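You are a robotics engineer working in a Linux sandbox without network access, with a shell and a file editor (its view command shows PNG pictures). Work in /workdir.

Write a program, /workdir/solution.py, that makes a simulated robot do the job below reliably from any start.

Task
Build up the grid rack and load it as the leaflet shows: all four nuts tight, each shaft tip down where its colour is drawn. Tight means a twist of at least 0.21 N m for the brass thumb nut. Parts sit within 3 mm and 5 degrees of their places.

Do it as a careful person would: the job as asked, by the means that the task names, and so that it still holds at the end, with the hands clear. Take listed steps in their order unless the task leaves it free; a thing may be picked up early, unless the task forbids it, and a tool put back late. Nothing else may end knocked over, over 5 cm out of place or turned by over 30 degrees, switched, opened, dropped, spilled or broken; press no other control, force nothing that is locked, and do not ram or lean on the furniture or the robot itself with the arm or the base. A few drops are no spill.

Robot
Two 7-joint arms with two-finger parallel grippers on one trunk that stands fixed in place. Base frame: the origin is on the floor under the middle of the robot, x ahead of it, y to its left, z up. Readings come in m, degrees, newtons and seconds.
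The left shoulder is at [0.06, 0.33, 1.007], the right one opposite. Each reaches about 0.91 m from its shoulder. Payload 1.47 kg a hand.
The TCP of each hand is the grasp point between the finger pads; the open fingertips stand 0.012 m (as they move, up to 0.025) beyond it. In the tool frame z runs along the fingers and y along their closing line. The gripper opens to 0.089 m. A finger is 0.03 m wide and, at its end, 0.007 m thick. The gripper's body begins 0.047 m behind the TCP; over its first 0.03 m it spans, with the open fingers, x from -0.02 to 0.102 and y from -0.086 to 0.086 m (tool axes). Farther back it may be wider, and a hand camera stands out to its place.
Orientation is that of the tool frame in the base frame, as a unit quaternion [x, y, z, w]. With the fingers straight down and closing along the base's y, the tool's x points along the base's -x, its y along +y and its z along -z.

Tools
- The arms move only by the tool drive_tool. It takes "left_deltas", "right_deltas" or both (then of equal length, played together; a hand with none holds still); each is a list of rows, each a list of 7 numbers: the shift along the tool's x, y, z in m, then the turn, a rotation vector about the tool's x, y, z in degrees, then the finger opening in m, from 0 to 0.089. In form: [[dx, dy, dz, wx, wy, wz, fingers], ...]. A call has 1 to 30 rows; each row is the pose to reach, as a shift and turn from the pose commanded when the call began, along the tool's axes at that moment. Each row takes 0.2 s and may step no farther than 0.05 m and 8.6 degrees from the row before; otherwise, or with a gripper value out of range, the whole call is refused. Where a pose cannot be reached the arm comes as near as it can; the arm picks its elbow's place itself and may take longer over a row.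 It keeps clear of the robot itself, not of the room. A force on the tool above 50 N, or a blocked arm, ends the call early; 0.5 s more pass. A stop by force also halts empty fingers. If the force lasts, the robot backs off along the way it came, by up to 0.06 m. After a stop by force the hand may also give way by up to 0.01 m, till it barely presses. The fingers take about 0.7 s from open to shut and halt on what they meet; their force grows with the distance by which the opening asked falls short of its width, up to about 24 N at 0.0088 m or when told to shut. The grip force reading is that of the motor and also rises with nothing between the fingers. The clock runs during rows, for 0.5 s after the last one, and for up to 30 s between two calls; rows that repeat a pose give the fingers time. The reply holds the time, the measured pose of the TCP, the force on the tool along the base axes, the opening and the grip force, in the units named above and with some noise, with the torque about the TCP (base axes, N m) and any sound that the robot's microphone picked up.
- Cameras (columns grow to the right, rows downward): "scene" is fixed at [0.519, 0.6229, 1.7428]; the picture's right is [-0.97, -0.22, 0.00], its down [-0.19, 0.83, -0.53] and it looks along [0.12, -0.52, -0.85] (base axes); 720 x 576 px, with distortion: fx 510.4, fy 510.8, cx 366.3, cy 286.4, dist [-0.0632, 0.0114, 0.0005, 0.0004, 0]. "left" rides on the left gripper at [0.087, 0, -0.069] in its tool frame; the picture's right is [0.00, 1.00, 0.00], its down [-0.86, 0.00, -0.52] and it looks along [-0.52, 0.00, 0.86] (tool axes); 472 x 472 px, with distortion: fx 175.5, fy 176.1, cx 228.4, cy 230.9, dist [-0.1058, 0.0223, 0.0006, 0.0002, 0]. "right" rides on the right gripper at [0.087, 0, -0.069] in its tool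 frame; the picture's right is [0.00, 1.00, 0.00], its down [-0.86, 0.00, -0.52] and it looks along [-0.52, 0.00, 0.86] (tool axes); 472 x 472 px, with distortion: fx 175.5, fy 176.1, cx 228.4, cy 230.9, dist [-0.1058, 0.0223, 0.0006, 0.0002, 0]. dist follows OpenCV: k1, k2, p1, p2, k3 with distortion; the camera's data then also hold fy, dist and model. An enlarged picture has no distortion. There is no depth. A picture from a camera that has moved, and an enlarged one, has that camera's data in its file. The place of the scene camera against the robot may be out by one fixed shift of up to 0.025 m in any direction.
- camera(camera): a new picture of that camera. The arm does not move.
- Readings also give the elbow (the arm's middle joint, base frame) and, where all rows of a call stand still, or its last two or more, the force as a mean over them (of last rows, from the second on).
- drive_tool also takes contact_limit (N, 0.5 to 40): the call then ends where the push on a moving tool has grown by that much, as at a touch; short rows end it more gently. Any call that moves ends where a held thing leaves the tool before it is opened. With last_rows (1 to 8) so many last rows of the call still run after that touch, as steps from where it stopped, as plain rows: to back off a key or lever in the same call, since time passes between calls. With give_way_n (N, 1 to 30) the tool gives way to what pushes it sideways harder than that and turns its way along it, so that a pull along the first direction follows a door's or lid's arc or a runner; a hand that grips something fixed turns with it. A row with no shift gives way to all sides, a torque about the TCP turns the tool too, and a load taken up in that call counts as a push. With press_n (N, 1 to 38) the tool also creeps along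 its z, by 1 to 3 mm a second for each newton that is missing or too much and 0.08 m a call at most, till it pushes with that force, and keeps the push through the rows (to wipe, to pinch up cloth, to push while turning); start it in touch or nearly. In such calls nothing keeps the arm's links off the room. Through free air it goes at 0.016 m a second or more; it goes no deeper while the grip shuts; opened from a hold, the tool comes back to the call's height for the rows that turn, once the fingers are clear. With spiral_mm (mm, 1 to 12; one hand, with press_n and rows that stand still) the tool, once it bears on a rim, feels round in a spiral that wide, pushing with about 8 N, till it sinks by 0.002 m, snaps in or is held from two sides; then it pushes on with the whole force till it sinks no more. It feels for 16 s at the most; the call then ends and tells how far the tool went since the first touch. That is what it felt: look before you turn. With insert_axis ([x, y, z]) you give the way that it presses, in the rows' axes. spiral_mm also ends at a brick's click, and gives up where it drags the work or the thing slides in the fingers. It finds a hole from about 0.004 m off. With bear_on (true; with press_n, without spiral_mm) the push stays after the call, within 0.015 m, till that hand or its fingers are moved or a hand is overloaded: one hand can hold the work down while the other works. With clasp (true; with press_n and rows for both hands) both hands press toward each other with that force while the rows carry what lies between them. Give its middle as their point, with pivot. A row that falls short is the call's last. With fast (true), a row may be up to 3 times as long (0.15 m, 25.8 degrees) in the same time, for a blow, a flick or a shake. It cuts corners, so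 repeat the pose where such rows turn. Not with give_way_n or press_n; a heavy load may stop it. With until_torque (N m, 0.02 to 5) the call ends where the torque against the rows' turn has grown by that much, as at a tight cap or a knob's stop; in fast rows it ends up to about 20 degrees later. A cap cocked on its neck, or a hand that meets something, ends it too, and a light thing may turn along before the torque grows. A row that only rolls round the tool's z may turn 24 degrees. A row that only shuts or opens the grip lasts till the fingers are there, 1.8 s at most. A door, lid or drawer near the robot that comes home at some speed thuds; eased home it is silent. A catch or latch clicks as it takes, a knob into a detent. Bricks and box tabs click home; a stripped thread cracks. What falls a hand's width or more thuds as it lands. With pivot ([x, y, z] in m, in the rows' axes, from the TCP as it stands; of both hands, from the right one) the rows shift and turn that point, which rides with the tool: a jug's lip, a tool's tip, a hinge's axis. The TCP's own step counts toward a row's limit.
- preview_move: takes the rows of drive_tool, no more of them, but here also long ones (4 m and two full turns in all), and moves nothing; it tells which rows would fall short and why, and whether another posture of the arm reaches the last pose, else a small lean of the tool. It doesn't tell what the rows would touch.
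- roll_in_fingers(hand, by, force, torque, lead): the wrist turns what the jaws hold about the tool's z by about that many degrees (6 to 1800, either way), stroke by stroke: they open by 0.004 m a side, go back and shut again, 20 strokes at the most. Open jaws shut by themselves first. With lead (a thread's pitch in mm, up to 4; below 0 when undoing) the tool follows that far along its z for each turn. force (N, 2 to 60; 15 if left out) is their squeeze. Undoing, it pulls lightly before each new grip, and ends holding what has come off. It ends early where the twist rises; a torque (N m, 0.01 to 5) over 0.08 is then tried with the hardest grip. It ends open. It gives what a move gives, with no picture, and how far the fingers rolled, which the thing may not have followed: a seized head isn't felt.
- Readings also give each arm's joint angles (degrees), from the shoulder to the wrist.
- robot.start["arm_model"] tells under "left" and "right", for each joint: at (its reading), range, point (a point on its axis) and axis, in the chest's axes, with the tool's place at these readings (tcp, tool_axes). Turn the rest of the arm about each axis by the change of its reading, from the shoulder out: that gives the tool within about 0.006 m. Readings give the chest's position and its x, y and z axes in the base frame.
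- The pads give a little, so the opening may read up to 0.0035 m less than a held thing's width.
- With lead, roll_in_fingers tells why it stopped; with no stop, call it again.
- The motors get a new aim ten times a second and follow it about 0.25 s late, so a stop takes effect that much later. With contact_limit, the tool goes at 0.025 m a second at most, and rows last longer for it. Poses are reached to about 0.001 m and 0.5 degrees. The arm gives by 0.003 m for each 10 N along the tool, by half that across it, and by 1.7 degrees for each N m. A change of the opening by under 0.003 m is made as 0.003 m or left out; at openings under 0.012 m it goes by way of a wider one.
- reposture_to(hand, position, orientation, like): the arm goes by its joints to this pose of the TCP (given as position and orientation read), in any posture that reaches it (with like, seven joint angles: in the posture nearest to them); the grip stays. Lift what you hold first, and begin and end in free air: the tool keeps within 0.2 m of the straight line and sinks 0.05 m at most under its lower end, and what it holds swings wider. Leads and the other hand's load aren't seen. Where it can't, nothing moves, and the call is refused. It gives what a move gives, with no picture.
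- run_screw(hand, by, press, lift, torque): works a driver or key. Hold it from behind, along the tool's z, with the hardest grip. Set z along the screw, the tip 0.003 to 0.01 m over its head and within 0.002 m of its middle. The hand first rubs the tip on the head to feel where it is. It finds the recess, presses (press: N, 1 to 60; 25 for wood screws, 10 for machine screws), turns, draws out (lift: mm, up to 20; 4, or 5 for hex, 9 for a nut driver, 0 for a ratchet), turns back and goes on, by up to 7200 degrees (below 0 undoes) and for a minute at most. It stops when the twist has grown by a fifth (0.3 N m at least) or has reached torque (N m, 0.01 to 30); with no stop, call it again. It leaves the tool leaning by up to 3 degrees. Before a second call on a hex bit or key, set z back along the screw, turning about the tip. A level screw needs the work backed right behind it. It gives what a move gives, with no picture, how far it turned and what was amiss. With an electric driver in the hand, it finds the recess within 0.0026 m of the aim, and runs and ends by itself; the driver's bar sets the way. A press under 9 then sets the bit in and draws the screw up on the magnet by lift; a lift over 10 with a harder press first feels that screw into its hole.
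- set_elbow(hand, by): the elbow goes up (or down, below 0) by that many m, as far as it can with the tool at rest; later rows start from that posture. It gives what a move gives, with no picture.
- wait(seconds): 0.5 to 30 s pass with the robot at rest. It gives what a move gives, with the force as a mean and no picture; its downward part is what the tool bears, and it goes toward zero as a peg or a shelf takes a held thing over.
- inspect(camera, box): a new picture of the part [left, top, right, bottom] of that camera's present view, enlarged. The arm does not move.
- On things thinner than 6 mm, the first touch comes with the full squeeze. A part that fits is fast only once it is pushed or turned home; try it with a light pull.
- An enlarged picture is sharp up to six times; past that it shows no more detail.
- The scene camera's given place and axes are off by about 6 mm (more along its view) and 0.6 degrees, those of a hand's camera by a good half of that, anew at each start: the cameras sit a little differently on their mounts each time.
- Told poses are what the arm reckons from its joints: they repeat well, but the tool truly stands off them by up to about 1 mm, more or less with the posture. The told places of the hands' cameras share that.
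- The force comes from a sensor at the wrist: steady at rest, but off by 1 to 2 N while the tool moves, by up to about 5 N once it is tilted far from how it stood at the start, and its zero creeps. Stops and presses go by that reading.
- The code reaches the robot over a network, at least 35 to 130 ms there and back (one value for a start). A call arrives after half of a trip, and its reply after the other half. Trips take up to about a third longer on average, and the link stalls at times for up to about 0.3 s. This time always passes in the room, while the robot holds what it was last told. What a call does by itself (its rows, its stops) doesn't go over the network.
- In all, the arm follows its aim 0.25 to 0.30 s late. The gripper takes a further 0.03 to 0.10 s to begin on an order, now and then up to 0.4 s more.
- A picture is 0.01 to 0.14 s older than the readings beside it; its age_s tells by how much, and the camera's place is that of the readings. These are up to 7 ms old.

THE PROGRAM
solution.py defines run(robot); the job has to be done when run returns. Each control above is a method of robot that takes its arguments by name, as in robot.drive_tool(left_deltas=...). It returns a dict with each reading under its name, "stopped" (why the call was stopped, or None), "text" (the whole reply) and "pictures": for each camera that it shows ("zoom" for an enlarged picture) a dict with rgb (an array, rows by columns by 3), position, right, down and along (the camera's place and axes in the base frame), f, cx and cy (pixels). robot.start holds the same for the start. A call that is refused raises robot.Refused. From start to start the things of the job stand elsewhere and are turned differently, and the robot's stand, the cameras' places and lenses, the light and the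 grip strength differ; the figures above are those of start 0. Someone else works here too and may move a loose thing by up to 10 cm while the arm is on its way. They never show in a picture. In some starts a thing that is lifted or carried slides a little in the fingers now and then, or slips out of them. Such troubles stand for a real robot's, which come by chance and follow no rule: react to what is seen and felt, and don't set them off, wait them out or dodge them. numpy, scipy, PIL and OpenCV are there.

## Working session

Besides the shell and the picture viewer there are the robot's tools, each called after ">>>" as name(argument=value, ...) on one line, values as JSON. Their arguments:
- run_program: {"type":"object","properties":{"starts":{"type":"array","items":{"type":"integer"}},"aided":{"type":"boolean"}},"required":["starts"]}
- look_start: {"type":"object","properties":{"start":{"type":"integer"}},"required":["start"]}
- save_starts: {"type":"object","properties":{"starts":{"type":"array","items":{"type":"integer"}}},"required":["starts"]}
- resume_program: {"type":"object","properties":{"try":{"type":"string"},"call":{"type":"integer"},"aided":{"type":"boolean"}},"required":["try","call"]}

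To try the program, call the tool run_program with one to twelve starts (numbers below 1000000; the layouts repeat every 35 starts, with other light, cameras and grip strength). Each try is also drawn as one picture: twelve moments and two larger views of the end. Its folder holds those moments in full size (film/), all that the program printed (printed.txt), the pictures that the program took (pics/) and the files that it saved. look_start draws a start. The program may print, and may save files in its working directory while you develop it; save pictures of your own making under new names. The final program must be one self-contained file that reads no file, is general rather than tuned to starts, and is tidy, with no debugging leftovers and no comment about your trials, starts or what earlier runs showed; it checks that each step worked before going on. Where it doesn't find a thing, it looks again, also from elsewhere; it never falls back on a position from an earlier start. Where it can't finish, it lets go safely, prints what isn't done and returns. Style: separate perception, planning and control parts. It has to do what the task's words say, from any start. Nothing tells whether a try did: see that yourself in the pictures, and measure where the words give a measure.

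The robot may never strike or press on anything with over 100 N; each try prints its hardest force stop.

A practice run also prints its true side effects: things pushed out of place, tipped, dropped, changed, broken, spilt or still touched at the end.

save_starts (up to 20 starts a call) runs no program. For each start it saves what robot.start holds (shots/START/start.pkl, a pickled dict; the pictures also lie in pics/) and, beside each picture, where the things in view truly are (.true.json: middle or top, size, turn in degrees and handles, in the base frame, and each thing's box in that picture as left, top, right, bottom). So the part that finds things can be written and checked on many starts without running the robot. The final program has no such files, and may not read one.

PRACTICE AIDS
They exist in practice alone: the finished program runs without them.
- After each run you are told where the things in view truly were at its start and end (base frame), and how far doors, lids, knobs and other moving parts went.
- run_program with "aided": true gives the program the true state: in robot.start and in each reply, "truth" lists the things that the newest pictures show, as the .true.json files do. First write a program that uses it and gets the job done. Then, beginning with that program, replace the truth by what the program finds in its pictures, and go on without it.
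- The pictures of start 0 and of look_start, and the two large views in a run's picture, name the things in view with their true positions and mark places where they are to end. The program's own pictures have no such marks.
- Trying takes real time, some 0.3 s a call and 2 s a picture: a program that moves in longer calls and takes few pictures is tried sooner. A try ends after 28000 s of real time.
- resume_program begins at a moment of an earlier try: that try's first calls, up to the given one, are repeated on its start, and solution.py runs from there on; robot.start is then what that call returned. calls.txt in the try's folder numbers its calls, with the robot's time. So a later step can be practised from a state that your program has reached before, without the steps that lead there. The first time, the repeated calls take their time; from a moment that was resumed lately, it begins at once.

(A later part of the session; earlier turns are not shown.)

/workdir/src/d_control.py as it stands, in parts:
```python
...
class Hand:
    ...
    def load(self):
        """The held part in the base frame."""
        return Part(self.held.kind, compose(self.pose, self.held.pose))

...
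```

>>> run_program(starts=[704,703,706,708,711,714])

```text
start 704: the program ran to its end; ended at 1261 s after 515 calls; force stops 1, the hardest at 50 N; side effects: none; picture: runs/044_start704/film.png
truly, at the start (base frame, m): grid plate middle [0.73, 0.41, 0.763], turned -90.0 degrees; tall spacer middle [0.582, 0.487, 0.799], turned -90.0 degrees; tall spacer middle [0.582, 0.422, 0.799], turned -90.0 degrees; tall spacer middle [0.582, 0.357, 0.799], turned -90.0 degrees; tall spacer middle [0.582, 0.292, 0.799], turned -90.0 degrees; red banded shaft middle [0.66, -0.14, 0.78], turned 0.0 degrees; blue banded shaft middle [0.66, -0.198, 0.78], turned 0.0 degrees; blue banded shaft middle [0.66, -0.256, 0.78], turned 0.0 degrees; red banded shaft middle [0.66, -0.314, 0.78], turned 0.0 degrees; blue banded shaft middle [0.66, -0.372, 0.78], turned 0.0 degrees; red banded shaft middle [0.66, -0.43, 0.78], turned 0.0 degrees; brass thumb nut middle [0.604, -0.081, 0.747], turned 122.0 degrees; brass thumb nut middle [0.554, 0.119, 0.747], turned -82.0 degrees; brass thumb nut middle [0.83, 0.102, 0.748], turned 55.0 degrees; brass thumb nut middle [0.578, -0.024, 0.747], turned -152.0 degrees
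truly, at the end (base frame, m): grid plate middle [0.733, 0.416, 0.764], turned -86.0 degrees; tall spacer middle [0.582, 0.487, 0.799], turned -90.0 degrees; tall spacer middle [0.794, 0.199, 0.834], turned -162.0 degrees; tall spacer middle [0.844, 0.299, 0.751], turned 108.0 degrees; tall spacer middle [0.794, -0.039, 0.834], turned -116.0 degrees; red banded shaft middle [0.66, -0.14, 0.78], turned 0.0 degrees; blue banded shaft middle [0.66, -0.198, 0.78], turned 0.0 degrees; blue banded shaft middle [0.66, -0.256, 0.78], turned 0.0 degrees; red banded shaft middle [0.66, -0.314, 0.78], turned 0.0 degrees; blue banded shaft middle [0.66, -0.372, 0.78], turned 0.0 degrees; red banded shaft middle [0.66, -0.43, 0.78], turned 0.0 degrees; brass thumb nut middle [0.604, -0.081, 0.747], turned 122.0 degrees; brass thumb nut middle [0.554, 0.119, 0.747], turned -82.0 degrees; brass thumb nut middle [0.572, 0.056, 0.747], turned 20.0 degrees; brass thumb nut middle [0.578, -0.024, 0.747], turned -152.0 degrees
Stopped, as the spacer slipped out of the fingers. Not done: fit spacer 2, fit spacer 3, fit spacer 4, fit the grid plate, start nut 1, tighten nut 1, start nut 2, tighten nut 2, start nut 3, tighten nut 3, start nut 4, tighten nut 4, measure the rack by its nuts, load shaft 1, load shaft 2, load shaft 3, load shaft 4, load shaft 5, load shaft 6, check the finished rack

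start 703: the program ran to its end; ended at 2294 s after 1026 calls; force stops 0; side effects: none; picture: runs/044_start703/film.png
truly, at the start (base frame, m): grid plate middle [0.73, 0.41, 0.763], turned -90.0 degrees; tall spacer middle [0.582, 0.487, 0.799], turned -90.0 degrees; tall spacer middle [0.582, 0.422, 0.799], turned -90.0 degrees; tall spacer middle [0.582, 0.357, 0.799], turned -90.0 degrees; tall spacer middle [0.582, 0.292, 0.799], turned -90.0 degrees; red banded shaft middle [0.66, -0.14, 0.78], turned 0.0 degrees; blue banded shaft middle [0.66, -0.198, 0.78], turned 0.0 degrees; blue banded shaft middle [0.66, -0.256, 0.78], turned 0.0 degrees; red banded shaft middle [0.66, -0.314, 0.78], turned 0.0 degrees; blue banded shaft middle [0.66, -0.372, 0.78], turned 0.0 degrees; red banded shaft middle [0.66, -0.43, 0.78], turned 0.0 degrees; brass thumb nut middle [0.576, 0.177, 0.747], turned 24.0 degrees; brass thumb nut middle [0.563, -0.005, 0.747], turned 173.0 degrees; brass thumb nut middle [0.593, 0.052, 0.747], turned 130.0 degrees; brass thumb nut middle [0.573, -0.085, 0.747], turned -106.0 degrees
truly, at the end (base frame, m): grid plate middle [0.72, 0.081, 0.888], turned -90.0 degrees; tall spacer middle [0.647, 0.199, 0.834], turned -88.0 degrees; tall spacer middle [0.647, -0.039, 0.834], turned -132.0 degrees; tall spacer middle [0.795, -0.039, 0.834], turned -116.0 degrees; red banded shaft middle [0.762, 0.001, 0.848], turned 100.0 degrees; blue banded shaft middle [0.761, 0.081, 0.848], turned 106.0 degrees; blue banded shaft middle [0.762, 0.159, 0.848], turned 152.0 degrees; red banded shaft middle [0.679, 0.001, 0.848], turned 139.0 degrees; blue banded shaft middle [0.68, 0.08, 0.848], turned 144.0 degrees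; red banded shaft middle [0.68, 0.16, 0.848], turned 112.0 degrees; brass thumb nut middle [0.794, 0.199, 0.897], turned 3.0 degrees; brass thumb nut middle [0.646, -0.039, 0.897], turned 143.0 degrees; brass thumb nut middle [0.646, 0.199, 0.897], turned 140.0 degrees; brass thumb nut middle [0.794, -0.039, 0.897], turned -106.0 degrees

start 706: the program ran to its end; ended at 2397 s after 1092 calls; force stops 0; side effects: none; picture: runs/044_start706/film.png
truly, at the start (base frame, m): grid plate middle [0.73, 0.41, 0.763], turned -90.0 degrees; tall spacer middle [0.582, 0.487, 0.799], turned -90.0 degrees; tall spacer middle [0.582, 0.422, 0.799], turned -90.0 degrees; tall spacer middle [0.582, 0.357, 0.799], turned -90.0 degrees; tall spacer middle [0.582, 0.292, 0.799], turned -90.0 degrees; red banded shaft middle [0.66, -0.14, 0.78], turned 0.0 degrees; blue banded shaft middle [0.66, -0.198, 0.78], turned 0.0 degrees; blue banded shaft middle [0.66, -0.256, 0.78], turned 0.0 degrees; red banded shaft middle [0.66, -0.314, 0.78], turned 0.0 degrees; blue banded shaft middle [0.66, -0.372, 0.78], turned 0.0 degrees; red banded shaft middle [0.66, -0.43, 0.78], turned 0.0 degrees; brass thumb nut middle [0.57, 0.042, 0.747], turned -96.0 degrees; brass thumb nut middle [0.564, -0.018, 0.747], turned -70.0 degrees; brass thumb nut middle [0.571, -0.082, 0.747], turned -118.0 degrees; brass thumb nut middle [0.54, -0.179, 0.747], turned 3.0 degrees
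truly, at the end (base frame, m): grid plate middle [0.719, 0.08, 0.888], turned -90.0 degrees; tall spacer middle [0.646, 0.199, 0.834], turned -88.0 degrees; tall spacer middle [0.646, -0.039, 0.834], turned -133.0 degrees; tall spacer middle [0.795, -0.039, 0.834], turned -117.0 degrees; red banded shaft middle [0.763, 0.001, 0.848], turned 101.0 degrees; blue banded shaft middle [0.762, 0.079, 0.848], turned 107.0 degrees; blue banded shaft middle [0.76, 0.159, 0.848], turned 152.0 degrees; red banded shaft middle [0.679, 0.0, 0.848], turned 139.0 degrees; blue banded shaft middle [0.679, 0.079, 0.848], turned 144.0 degrees; red banded shaft middle [0.68, 0.159, 0.848], turned 111.0 degrees; brass thumb nut middle [0.794, 0.199, 0.897], turned -98.0 degrees; brass thumb nut middle [0.646, 0.199, 0.897], turned -87.0 degrees; brass thumb nut middle [0.646, -0.039, 0.897], turned -113.0 degrees; brass thumb nut middle [0.794, -0.039, 0.897], turned 1.0 degrees

start 708: the program ran to its end; ended at 2889 s after 1304 calls; force stops 0; side effects: none; picture: runs/044_start708/film.png
truly, at the start (base frame, m): grid plate middle [0.73, 0.31, 0.763], turned -90.0 degrees; tall spacer middle [0.582, 0.387, 0.799], turned -90.0 degrees; tall spacer middle [0.582, 0.322, 0.799], turned -90.0 degrees; tall spacer middle [0.582, 0.257, 0.799], turned -90.0 degrees; tall spacer middle [0.582, 0.192, 0.799], turned -90.0 degrees; red banded shaft middle [0.66, -0.24, 0.78], turned 0.0 degrees; blue banded shaft middle [0.66, -0.298, 0.78], turned 0.0 degrees; blue banded shaft middle [0.66, -0.356, 0.78], turned 0.0 degrees; red banded shaft middle [0.66, -0.414, 0.78], turned 0.0 degrees; blue banded shaft middle [0.66, -0.472, 0.78], turned 0.0 degrees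; red banded shaft middle [0.66, -0.53, 0.78], turned 0.0 degrees; brass thumb nut middle [0.588, -0.117, 0.747], turned 168.0 degrees; brass thumb nut middle [0.561, -0.172, 0.747], turned -60.0 degrees; brass thumb nut middle [0.546, 0.109, 0.747], turned -12.0 degrees; brass thumb nut middle [0.796, -0.249, 0.747], turned -23.0 degrees
truly, at the end (base frame, m): grid plate middle [0.719, -0.02, 0.888], turned -90.0 degrees; tall spacer middle [0.646, 0.099, 0.834], turned -87.0 degrees; tall spacer middle [0.646, -0.139, 0.834], turned -140.0 degrees; tall spacer middle [0.793, -0.139, 0.834], turned -122.0 degrees; red banded shaft middle [0.763, -0.1, 0.848], turned 96.0 degrees; blue banded shaft middle [0.762, -0.021, 0.848], turned 100.0 degrees; blue banded shaft middle [0.761, 0.058, 0.848], turned 145.0 degrees; red banded shaft middle [0.679, -0.1, 0.848], turned 132.0 degrees; blue banded shaft middle [0.678, -0.02, 0.848], turned 137.0 degrees; red banded shaft middle [0.68, 0.059, 0.848], turned 104.0 degrees; brass thumb nut middle [0.646, 0.099, 0.897], turned 155.0 degrees; brass thumb nut middle [0.646, -0.139, 0.897], turned -112.0 degrees; brass thumb nut middle [0.794, -0.139, 0.897], turned -47.0 degrees

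start 711: the program ran to its end; ended at 2405 s after 1077 calls; force stops 0; side effects: none; picture: runs/044_start711/film.png
truly, at the start (base frame, m): grid plate middle [0.73, 0.41, 0.763], turned -90.0 degrees; tall spacer middle [0.582, 0.487, 0.799], turned -90.0 degrees; tall spacer middle [0.582, 0.422, 0.799], turned -90.0 degrees; tall spacer middle [0.582, 0.357, 0.799], turned -90.0 degrees; tall spacer middle [0.582, 0.292, 0.799], turned -90.0 degrees; red banded shaft middle [0.66, -0.14, 0.78], turned 0.0 degrees; blue banded shaft middle [0.66, -0.198, 0.78], turned 0.0 degrees; blue banded shaft middle [0.66, -0.256, 0.78], turned 0.0 degrees; red banded shaft middle [0.66, -0.314, 0.78], turned 0.0 degrees; blue banded shaft middle [0.66, -0.372, 0.78], turned 0.0 degrees; red banded shaft middle [0.66, -0.43, 0.78], turned 0.0 degrees; brass thumb nut middle [0.602, -0.027, 0.747], turned 160.0 degrees; brass thumb nut middle [0.602, 0.121, 0.747], turned 127.0 degrees; brass thumb nut middle [0.854, -0.102, 0.747], turned 171.0 degrees; brass thumb nut middle [0.572, 0.028, 0.747], turned -51.0 degrees
truly, at the end (base frame, m): grid plate middle [0.719, 0.081, 0.888], turned -90.0 degrees; tall spacer middle [0.646, 0.199, 0.834], turned -88.0 degrees; tall spacer middle [0.646, -0.04, 0.834], turned -132.0 degrees; tall spacer middle [0.794, -0.04, 0.834], turned -117.0 degrees; red banded shaft middle [0.762, 0.002, 0.848], turned 101.0 degrees; blue banded shaft middle [0.76, 0.081, 0.848], turned 106.0 degrees; blue banded shaft middle [0.762, 0.159, 0.848], turned 155.0 degrees; red banded shaft middle [0.68, 0.0, 0.848], turned 138.0 degrees; blue banded shaft middle [0.68, 0.08, 0.848], turned 144.0 degrees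; red banded shaft middle [0.678, 0.16, 0.848], turned 111.0 degrees; brass thumb nut middle [0.646, -0.039, 0.897], turned 168.0 degrees; brass thumb nut middle [0.794, 0.199, 0.897], turned 125.0 degrees; brass thumb nut middle [0.794, -0.039, 0.897], turned 126.0 degrees; brass thumb nut middle [0.646, 0.199, 0.897], turned -23.0 degrees

start 714: the program ran to its end; ended at 2389 s after 1088 calls; force stops 0; side effects: none; picture: runs/044_start714/film.png
truly, at the start (base frame, m): grid plate middle [0.73, 0.41, 0.763], turned -90.0 degrees; tall spacer middle [0.582, 0.487, 0.799], turned -90.0 degrees; tall spacer middle [0.582, 0.422, 0.799], turned -90.0 degrees; tall spacer middle [0.582, 0.357, 0.799], turned -90.0 degrees; tall spacer middle [0.582, 0.292, 0.799], turned -90.0 degrees; red banded shaft middle [0.66, -0.14, 0.78], turned 0.0 degrees; blue banded shaft middle [0.66, -0.198, 0.78], turned 0.0 degrees; blue banded shaft middle [0.66, -0.256, 0.78], turned 0.0 degrees; red banded shaft middle [0.66, -0.314, 0.78], turned 0.0 degrees; blue banded shaft middle [0.66, -0.372, 0.78], turned 0.0 degrees; red banded shaft middle [0.66, -0.43, 0.78], turned 0.0 degrees; brass thumb nut middle [0.563, 0.067, 0.747], turned 159.0 degrees; brass thumb nut middle [0.564, 0.13, 0.747], turned 115.0 degrees; brass thumb nut middle [0.545, -0.003, 0.747], turned 15.0 degrees; brass thumb nut middle [0.859, -0.177, 0.747], turned 1.0 degrees
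truly, at the end (base frame, m): grid plate middle [0.721, 0.08, 0.888], turned -90.0 degrees; tall spacer middle [0.646, 0.199, 0.834], turned -88.0 degrees; tall spacer middle [0.646, -0.04, 0.834], turned -132.0 degrees; tall spacer middle [0.794, 0.199, 0.834], turned -100.0 degrees; tall spacer middle [0.794, -0.039, 0.834], turned -117.0 degrees; red banded shaft middle [0.762, 0.0, 0.848], turned 101.0 degrees; blue banded shaft middle [0.761, 0.079, 0.848], turned 109.0 degrees; blue banded shaft middle [0.762, 0.159, 0.848], turned 152.0 degrees; red banded shaft middle [0.679, 0.0, 0.848], turned 140.0 degrees; blue banded shaft middle [0.68, 0.079, 0.848], turned 144.0 degrees; red banded shaft middle [0.68, 0.16, 0.848], turned 110.0 degrees; brass thumb nut middle [0.646, 0.199, 0.897], turned -175.0 degrees; brass thumb nut middle [0.794, 0.199, 0.897], turned 104.0 degrees; brass thumb nut middle [0.646, -0.039, 0.897], turned -14.0 degrees; brass thumb nut middle [0.794, -0.039, 0.897], turned -23.0 degrees
```

View /workdir/runs/044_start704/film.png

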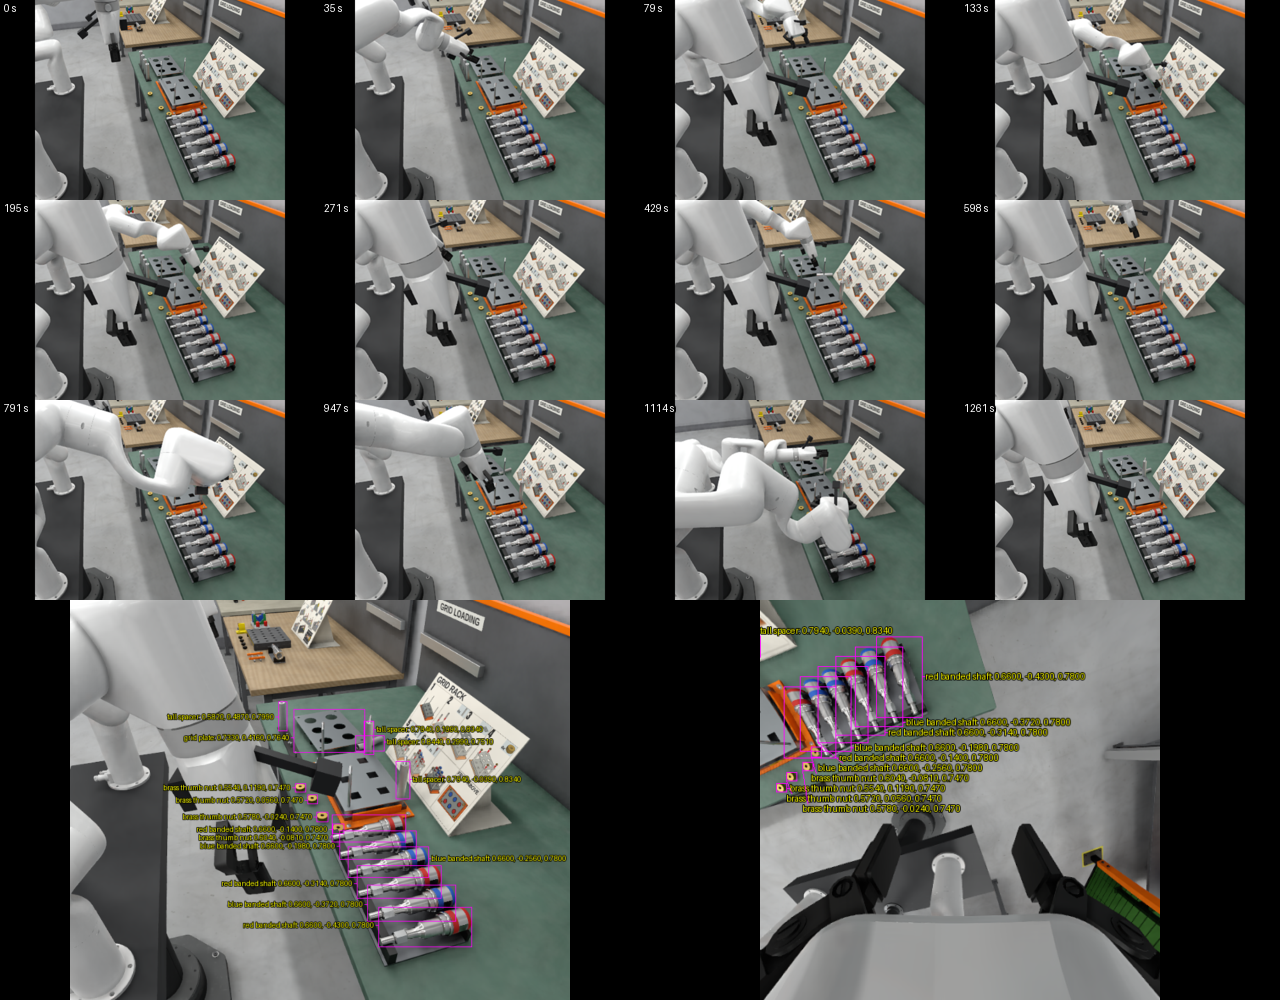

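View /workdir/runs/044_start708/film.png

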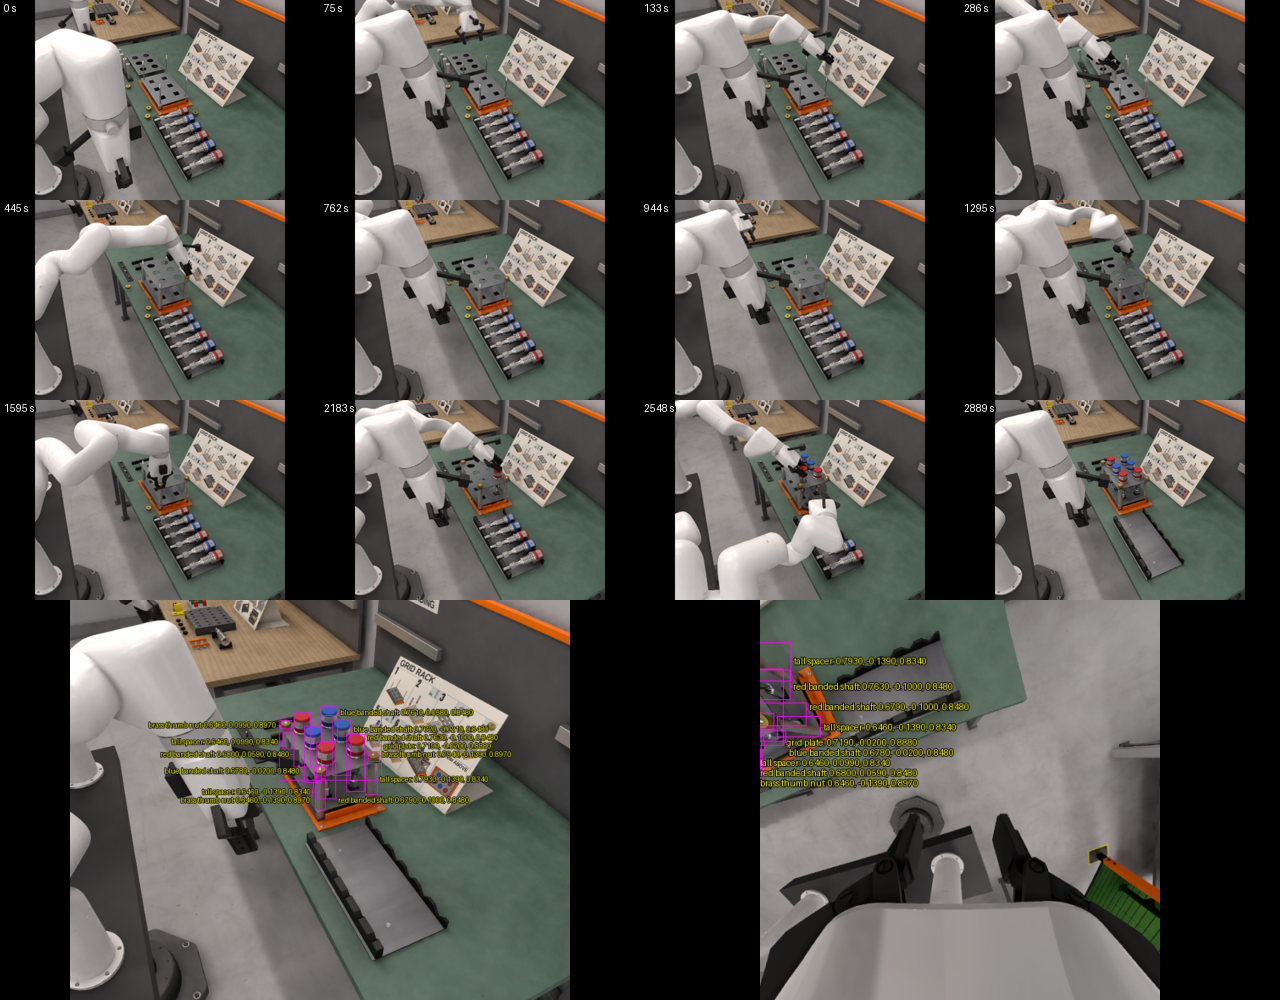

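```bash
cd /workdir; ls runs/044_start704; head -5 runs/044_start704/calls.txt; grep -viE "^[0-9]+ [0-9.]+ s (drive_tool|inspect|reposture_to|camera|wait|preview_move)$" runs/044_start704/calls.txt | head -30; for d in runs/044_*; do echo $d $(wc -c < $d/printed.txt); done; cat src/[a-f]_*.py | cmp - solution.py && echo same; grep -nE "open\(|pickle|dbg|truth|TODO|import " solution.py; grep -n "print(" solution.py
```

```text
calls.txt
film
film.png
pics
printed.txt
solution.py
1 0.1 s camera
2 5.4 s drive_tool
3 8.7 s reposture_to
4 10.1 s drive_tool
5 15.7 s drive_tool
runs/044_start703 0
runs/044_start704 373
runs/044_start706 0
runs/044_start708 0
runs/044_start711 0
runs/044_start714 0
same
7:import contextlib
8:import copy
9:import functools
10:import itertools
11:from collections import namedtuple
12:from dataclasses import dataclass
14:import cv2
15:import numpy as np
16:from scipy.ndimage import maximum_filter1d
17:from scipy.optimize import least_squares
18:from scipy.sparse import csr_matrix
19:from scipy.sparse.csgraph import dijkstra
20:from scipy.spatial import cKDTree
21:from scipy.spatial.transform import Rotation
2929:            print(f"Not done: a {kind.name} could not be brought within 3 mm of its place")
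2964:                print(f"Stopped, as {failure}. Not done:", ", ".join([name, *(later[0] for later in steps)]))
```

```bash
cd /workdir; ls runs/044_start708/pics | grep png | tail -8; ls runs/044_start708/film | tail -4
python3 - <<'EOF'
import glob,re,json
for s in (719,721,724,727,731):
    L=open(f'/workdir/runs/043_start{s}/log.txt').read().split('== tighten')[1:]
    print(s,[max([0]+[abs(int(x)) for l in re.findall(r'^TW.*\[([^\]]*)\]$',b,re.M) for x in re.findall(r'-?\d+',l.replace('np.float64',''))]) for b in L])
from PIL import Image
import numpy as np
tiles=[]
for run,p in (('044_start708',(0.794,0.099,0.903)),('043_start721',(0.794,0.011,0.903))):
    best=[]
    for j in sorted(glob.glob(f'/workdir/runs/{run}/pics/*.json')):
        try: d=json.load(open(j))
        except Exception: continue
        if 'along' not in d: continue
        v=np.array(p)-d['position']; z=v@d['along']; f=d.get('f',d.get('fx'))
        if z<=0: continue
        u,w=f*(v@d['right'])/z+d['cx'],f*(v@d['down'])/z+d['cy']
        try: im=Image.open(j[:-5]+'.png')
        except Exception: continue
        if .25*im.width<u<.75*im.width and .25*im.height<w<.75*im.height and f/z*.028>60: best.append((int(re.match(r'\d+',j.split('/')[-1]).group()),j))
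    print(run,len(best),best and max(best))
    if best: tiles.append(Image.open(max(best)[1][:-5]+'.png').convert('RGB').resize((450,450)))
if tiles:
    o=Image.new('RGB',(450*len(tiles),450))
    for i,t in enumerate(tiles): o.paste(t,(450*i,0))
    o.save('/workdir/dev/hidden_nuts.png')
EOF
grep -n -A28 "def tighten" src/e_job.py | head -50; ls dev/hidden_nuts.png
```

```text
957_zoom.png
959_zoom.png
961_zoom.png
968_zoom.png
969_zoom.png
985_zoom.png
987_zoom.png
998_zoom.png
08_1595s.png
09_2183s.png
10_2548s.png
11_2889s.png
719 [31, 35, 31, 28]
721 [34, 33, 36, 34]
724 [25, 24, 28, 29]
727 [30, 31, 32, 28]
731 [27, 26, 31, 24]
044_start708 8 (1115, '/workdir/runs/044_start708/pics/1115_zoom.json')
043_start721 7 (672, '/workdir/runs/043_start721/pics/672_zoom.json')
587:    def tighten(self, place):
588-        """Tightens the nut at a place, and looks whether it has come down onto the grid plate."""
589-        hand, top = self.use("left" if place[1] > 0 else "right"), self.bench.at(*place)
590-        stroke = turning_stroke(hand.model, self.bench.at(*place[:2], DECK_HEIGHT + NUT_PAD_HEIGHT), self.bench)
591-        hand.travel(stroke.way(), NUT_OPENING)
592-        stroke = stroke._replace(foot=np.append(self.stud_top(hand.side, place[:2])[:2], stroke.foot[2]))
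593-        if not Spanner(hand, stroke).tighten():
594-            raise Failure("the nut did not get tight")
595-        for swing in (0, stroke.half / 2, -stroke.half / 2):
596-            hand.settle(stroke.pose(swing, HOVER), 0.002)
597-            seen = self.top_near(hand.side, NUT, top, 0.004, 0.012, plugged=True)
598-            if seen is not None and seen[2] < top[2] + 0.007:
599-                return
600-        raise Failure("the nut is not seen down on the grid plate")
601-
602-    def overlook(self, top, back=0.0):
603-        """Brings the left camera over a part's top, always to the same place relative to it, or so far back from there."""
604-        hand = self.use("left")
605-        yaw = hand.model.bearing(top)
606-        above = within_reach(hand.model, shifted(standing(head_hold(hand.model, top), top, yaw), UP * 0.045))
607-        view = shifted(above, (UP * 0.15 - level(yaw)) * back)
608-        if np.linalg.norm(hand.pose.p - view.p) > 0.004:
609-            hand.travel([view], HEAD_OPENING)
610-
611-    def top_from_above(self, kind, guess):
612-        """An upright part's top as the left camera sees it from right above, or None."""
613-        self.overlook(guess)
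614-        return self.top_near("left", kind, guess, 0.008, 0.008, plugged=True)
615-
dev/hidden_nuts.png
```

View /workdir/dev/hidden_nuts.png

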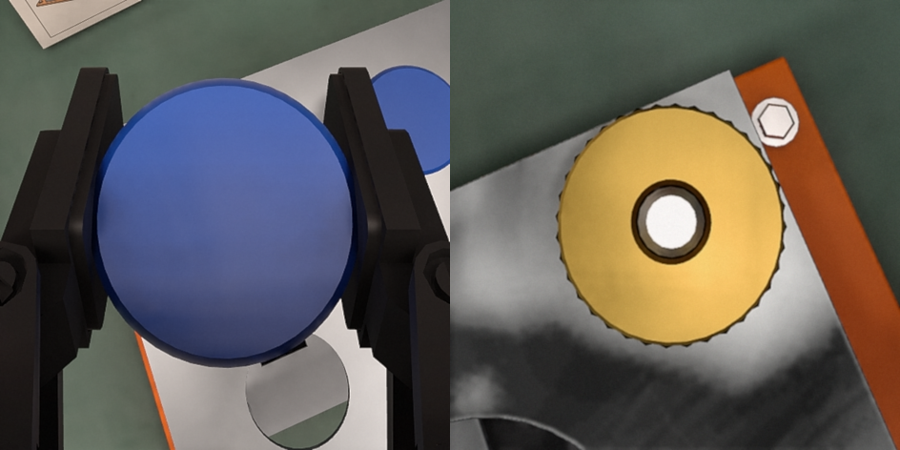

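```bash
cd /workdir; python3 - <<'EOF'
import glob,re,json,numpy as np
from PIL import Image
p=np.array((0.794,0.099,0.903)); best=[]
for j in glob.glob('/workdir/runs/044_start708/pics/*.json'):
    d=json.load(open(j))
    if 'along' not in d: continue
    v=p-d['position']; z=v@d['along']; f=d.get('f',d.get('fx')); im=Image.open(j[:-5]+'.png')
    u,w=f*(v@d['right'])/z+d['cx'],f*(v@d['down'])/z+d['cy']
    if z>0 and .25*im.width<u<.75*im.width and .25*im.height<w<.75*im.height and f/z*.028>60: best.append((int(re.match(r'\d+',j.split('/')[-1]).group()),j))
best.sort(); print([b[0] for b in best])
o=Image.new('RGB',(1200,300))
for i,b in enumerate(best[-5:-1]): o.paste(Image.open(b[1][:-5]+'.png').convert('RGB').resize((300,300)),(300*i,0))
o.save('/workdir/dev/hidden_nut_708.png')
EOF
cmp solution.py runs/044_start708/solution.py && echo "delivered file is the tested one"
```

```text
[115, 123, 563, 570, 572, 697, 936, 1115]
delivered file is the tested one
```

View /workdir/dev/hidden_nut_708.png

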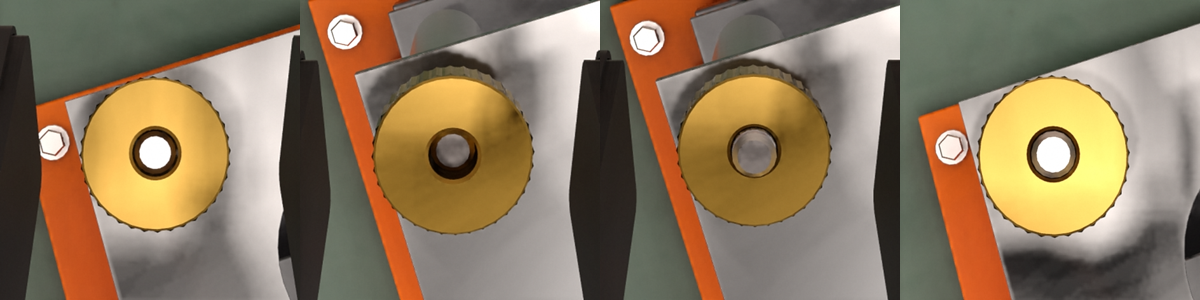

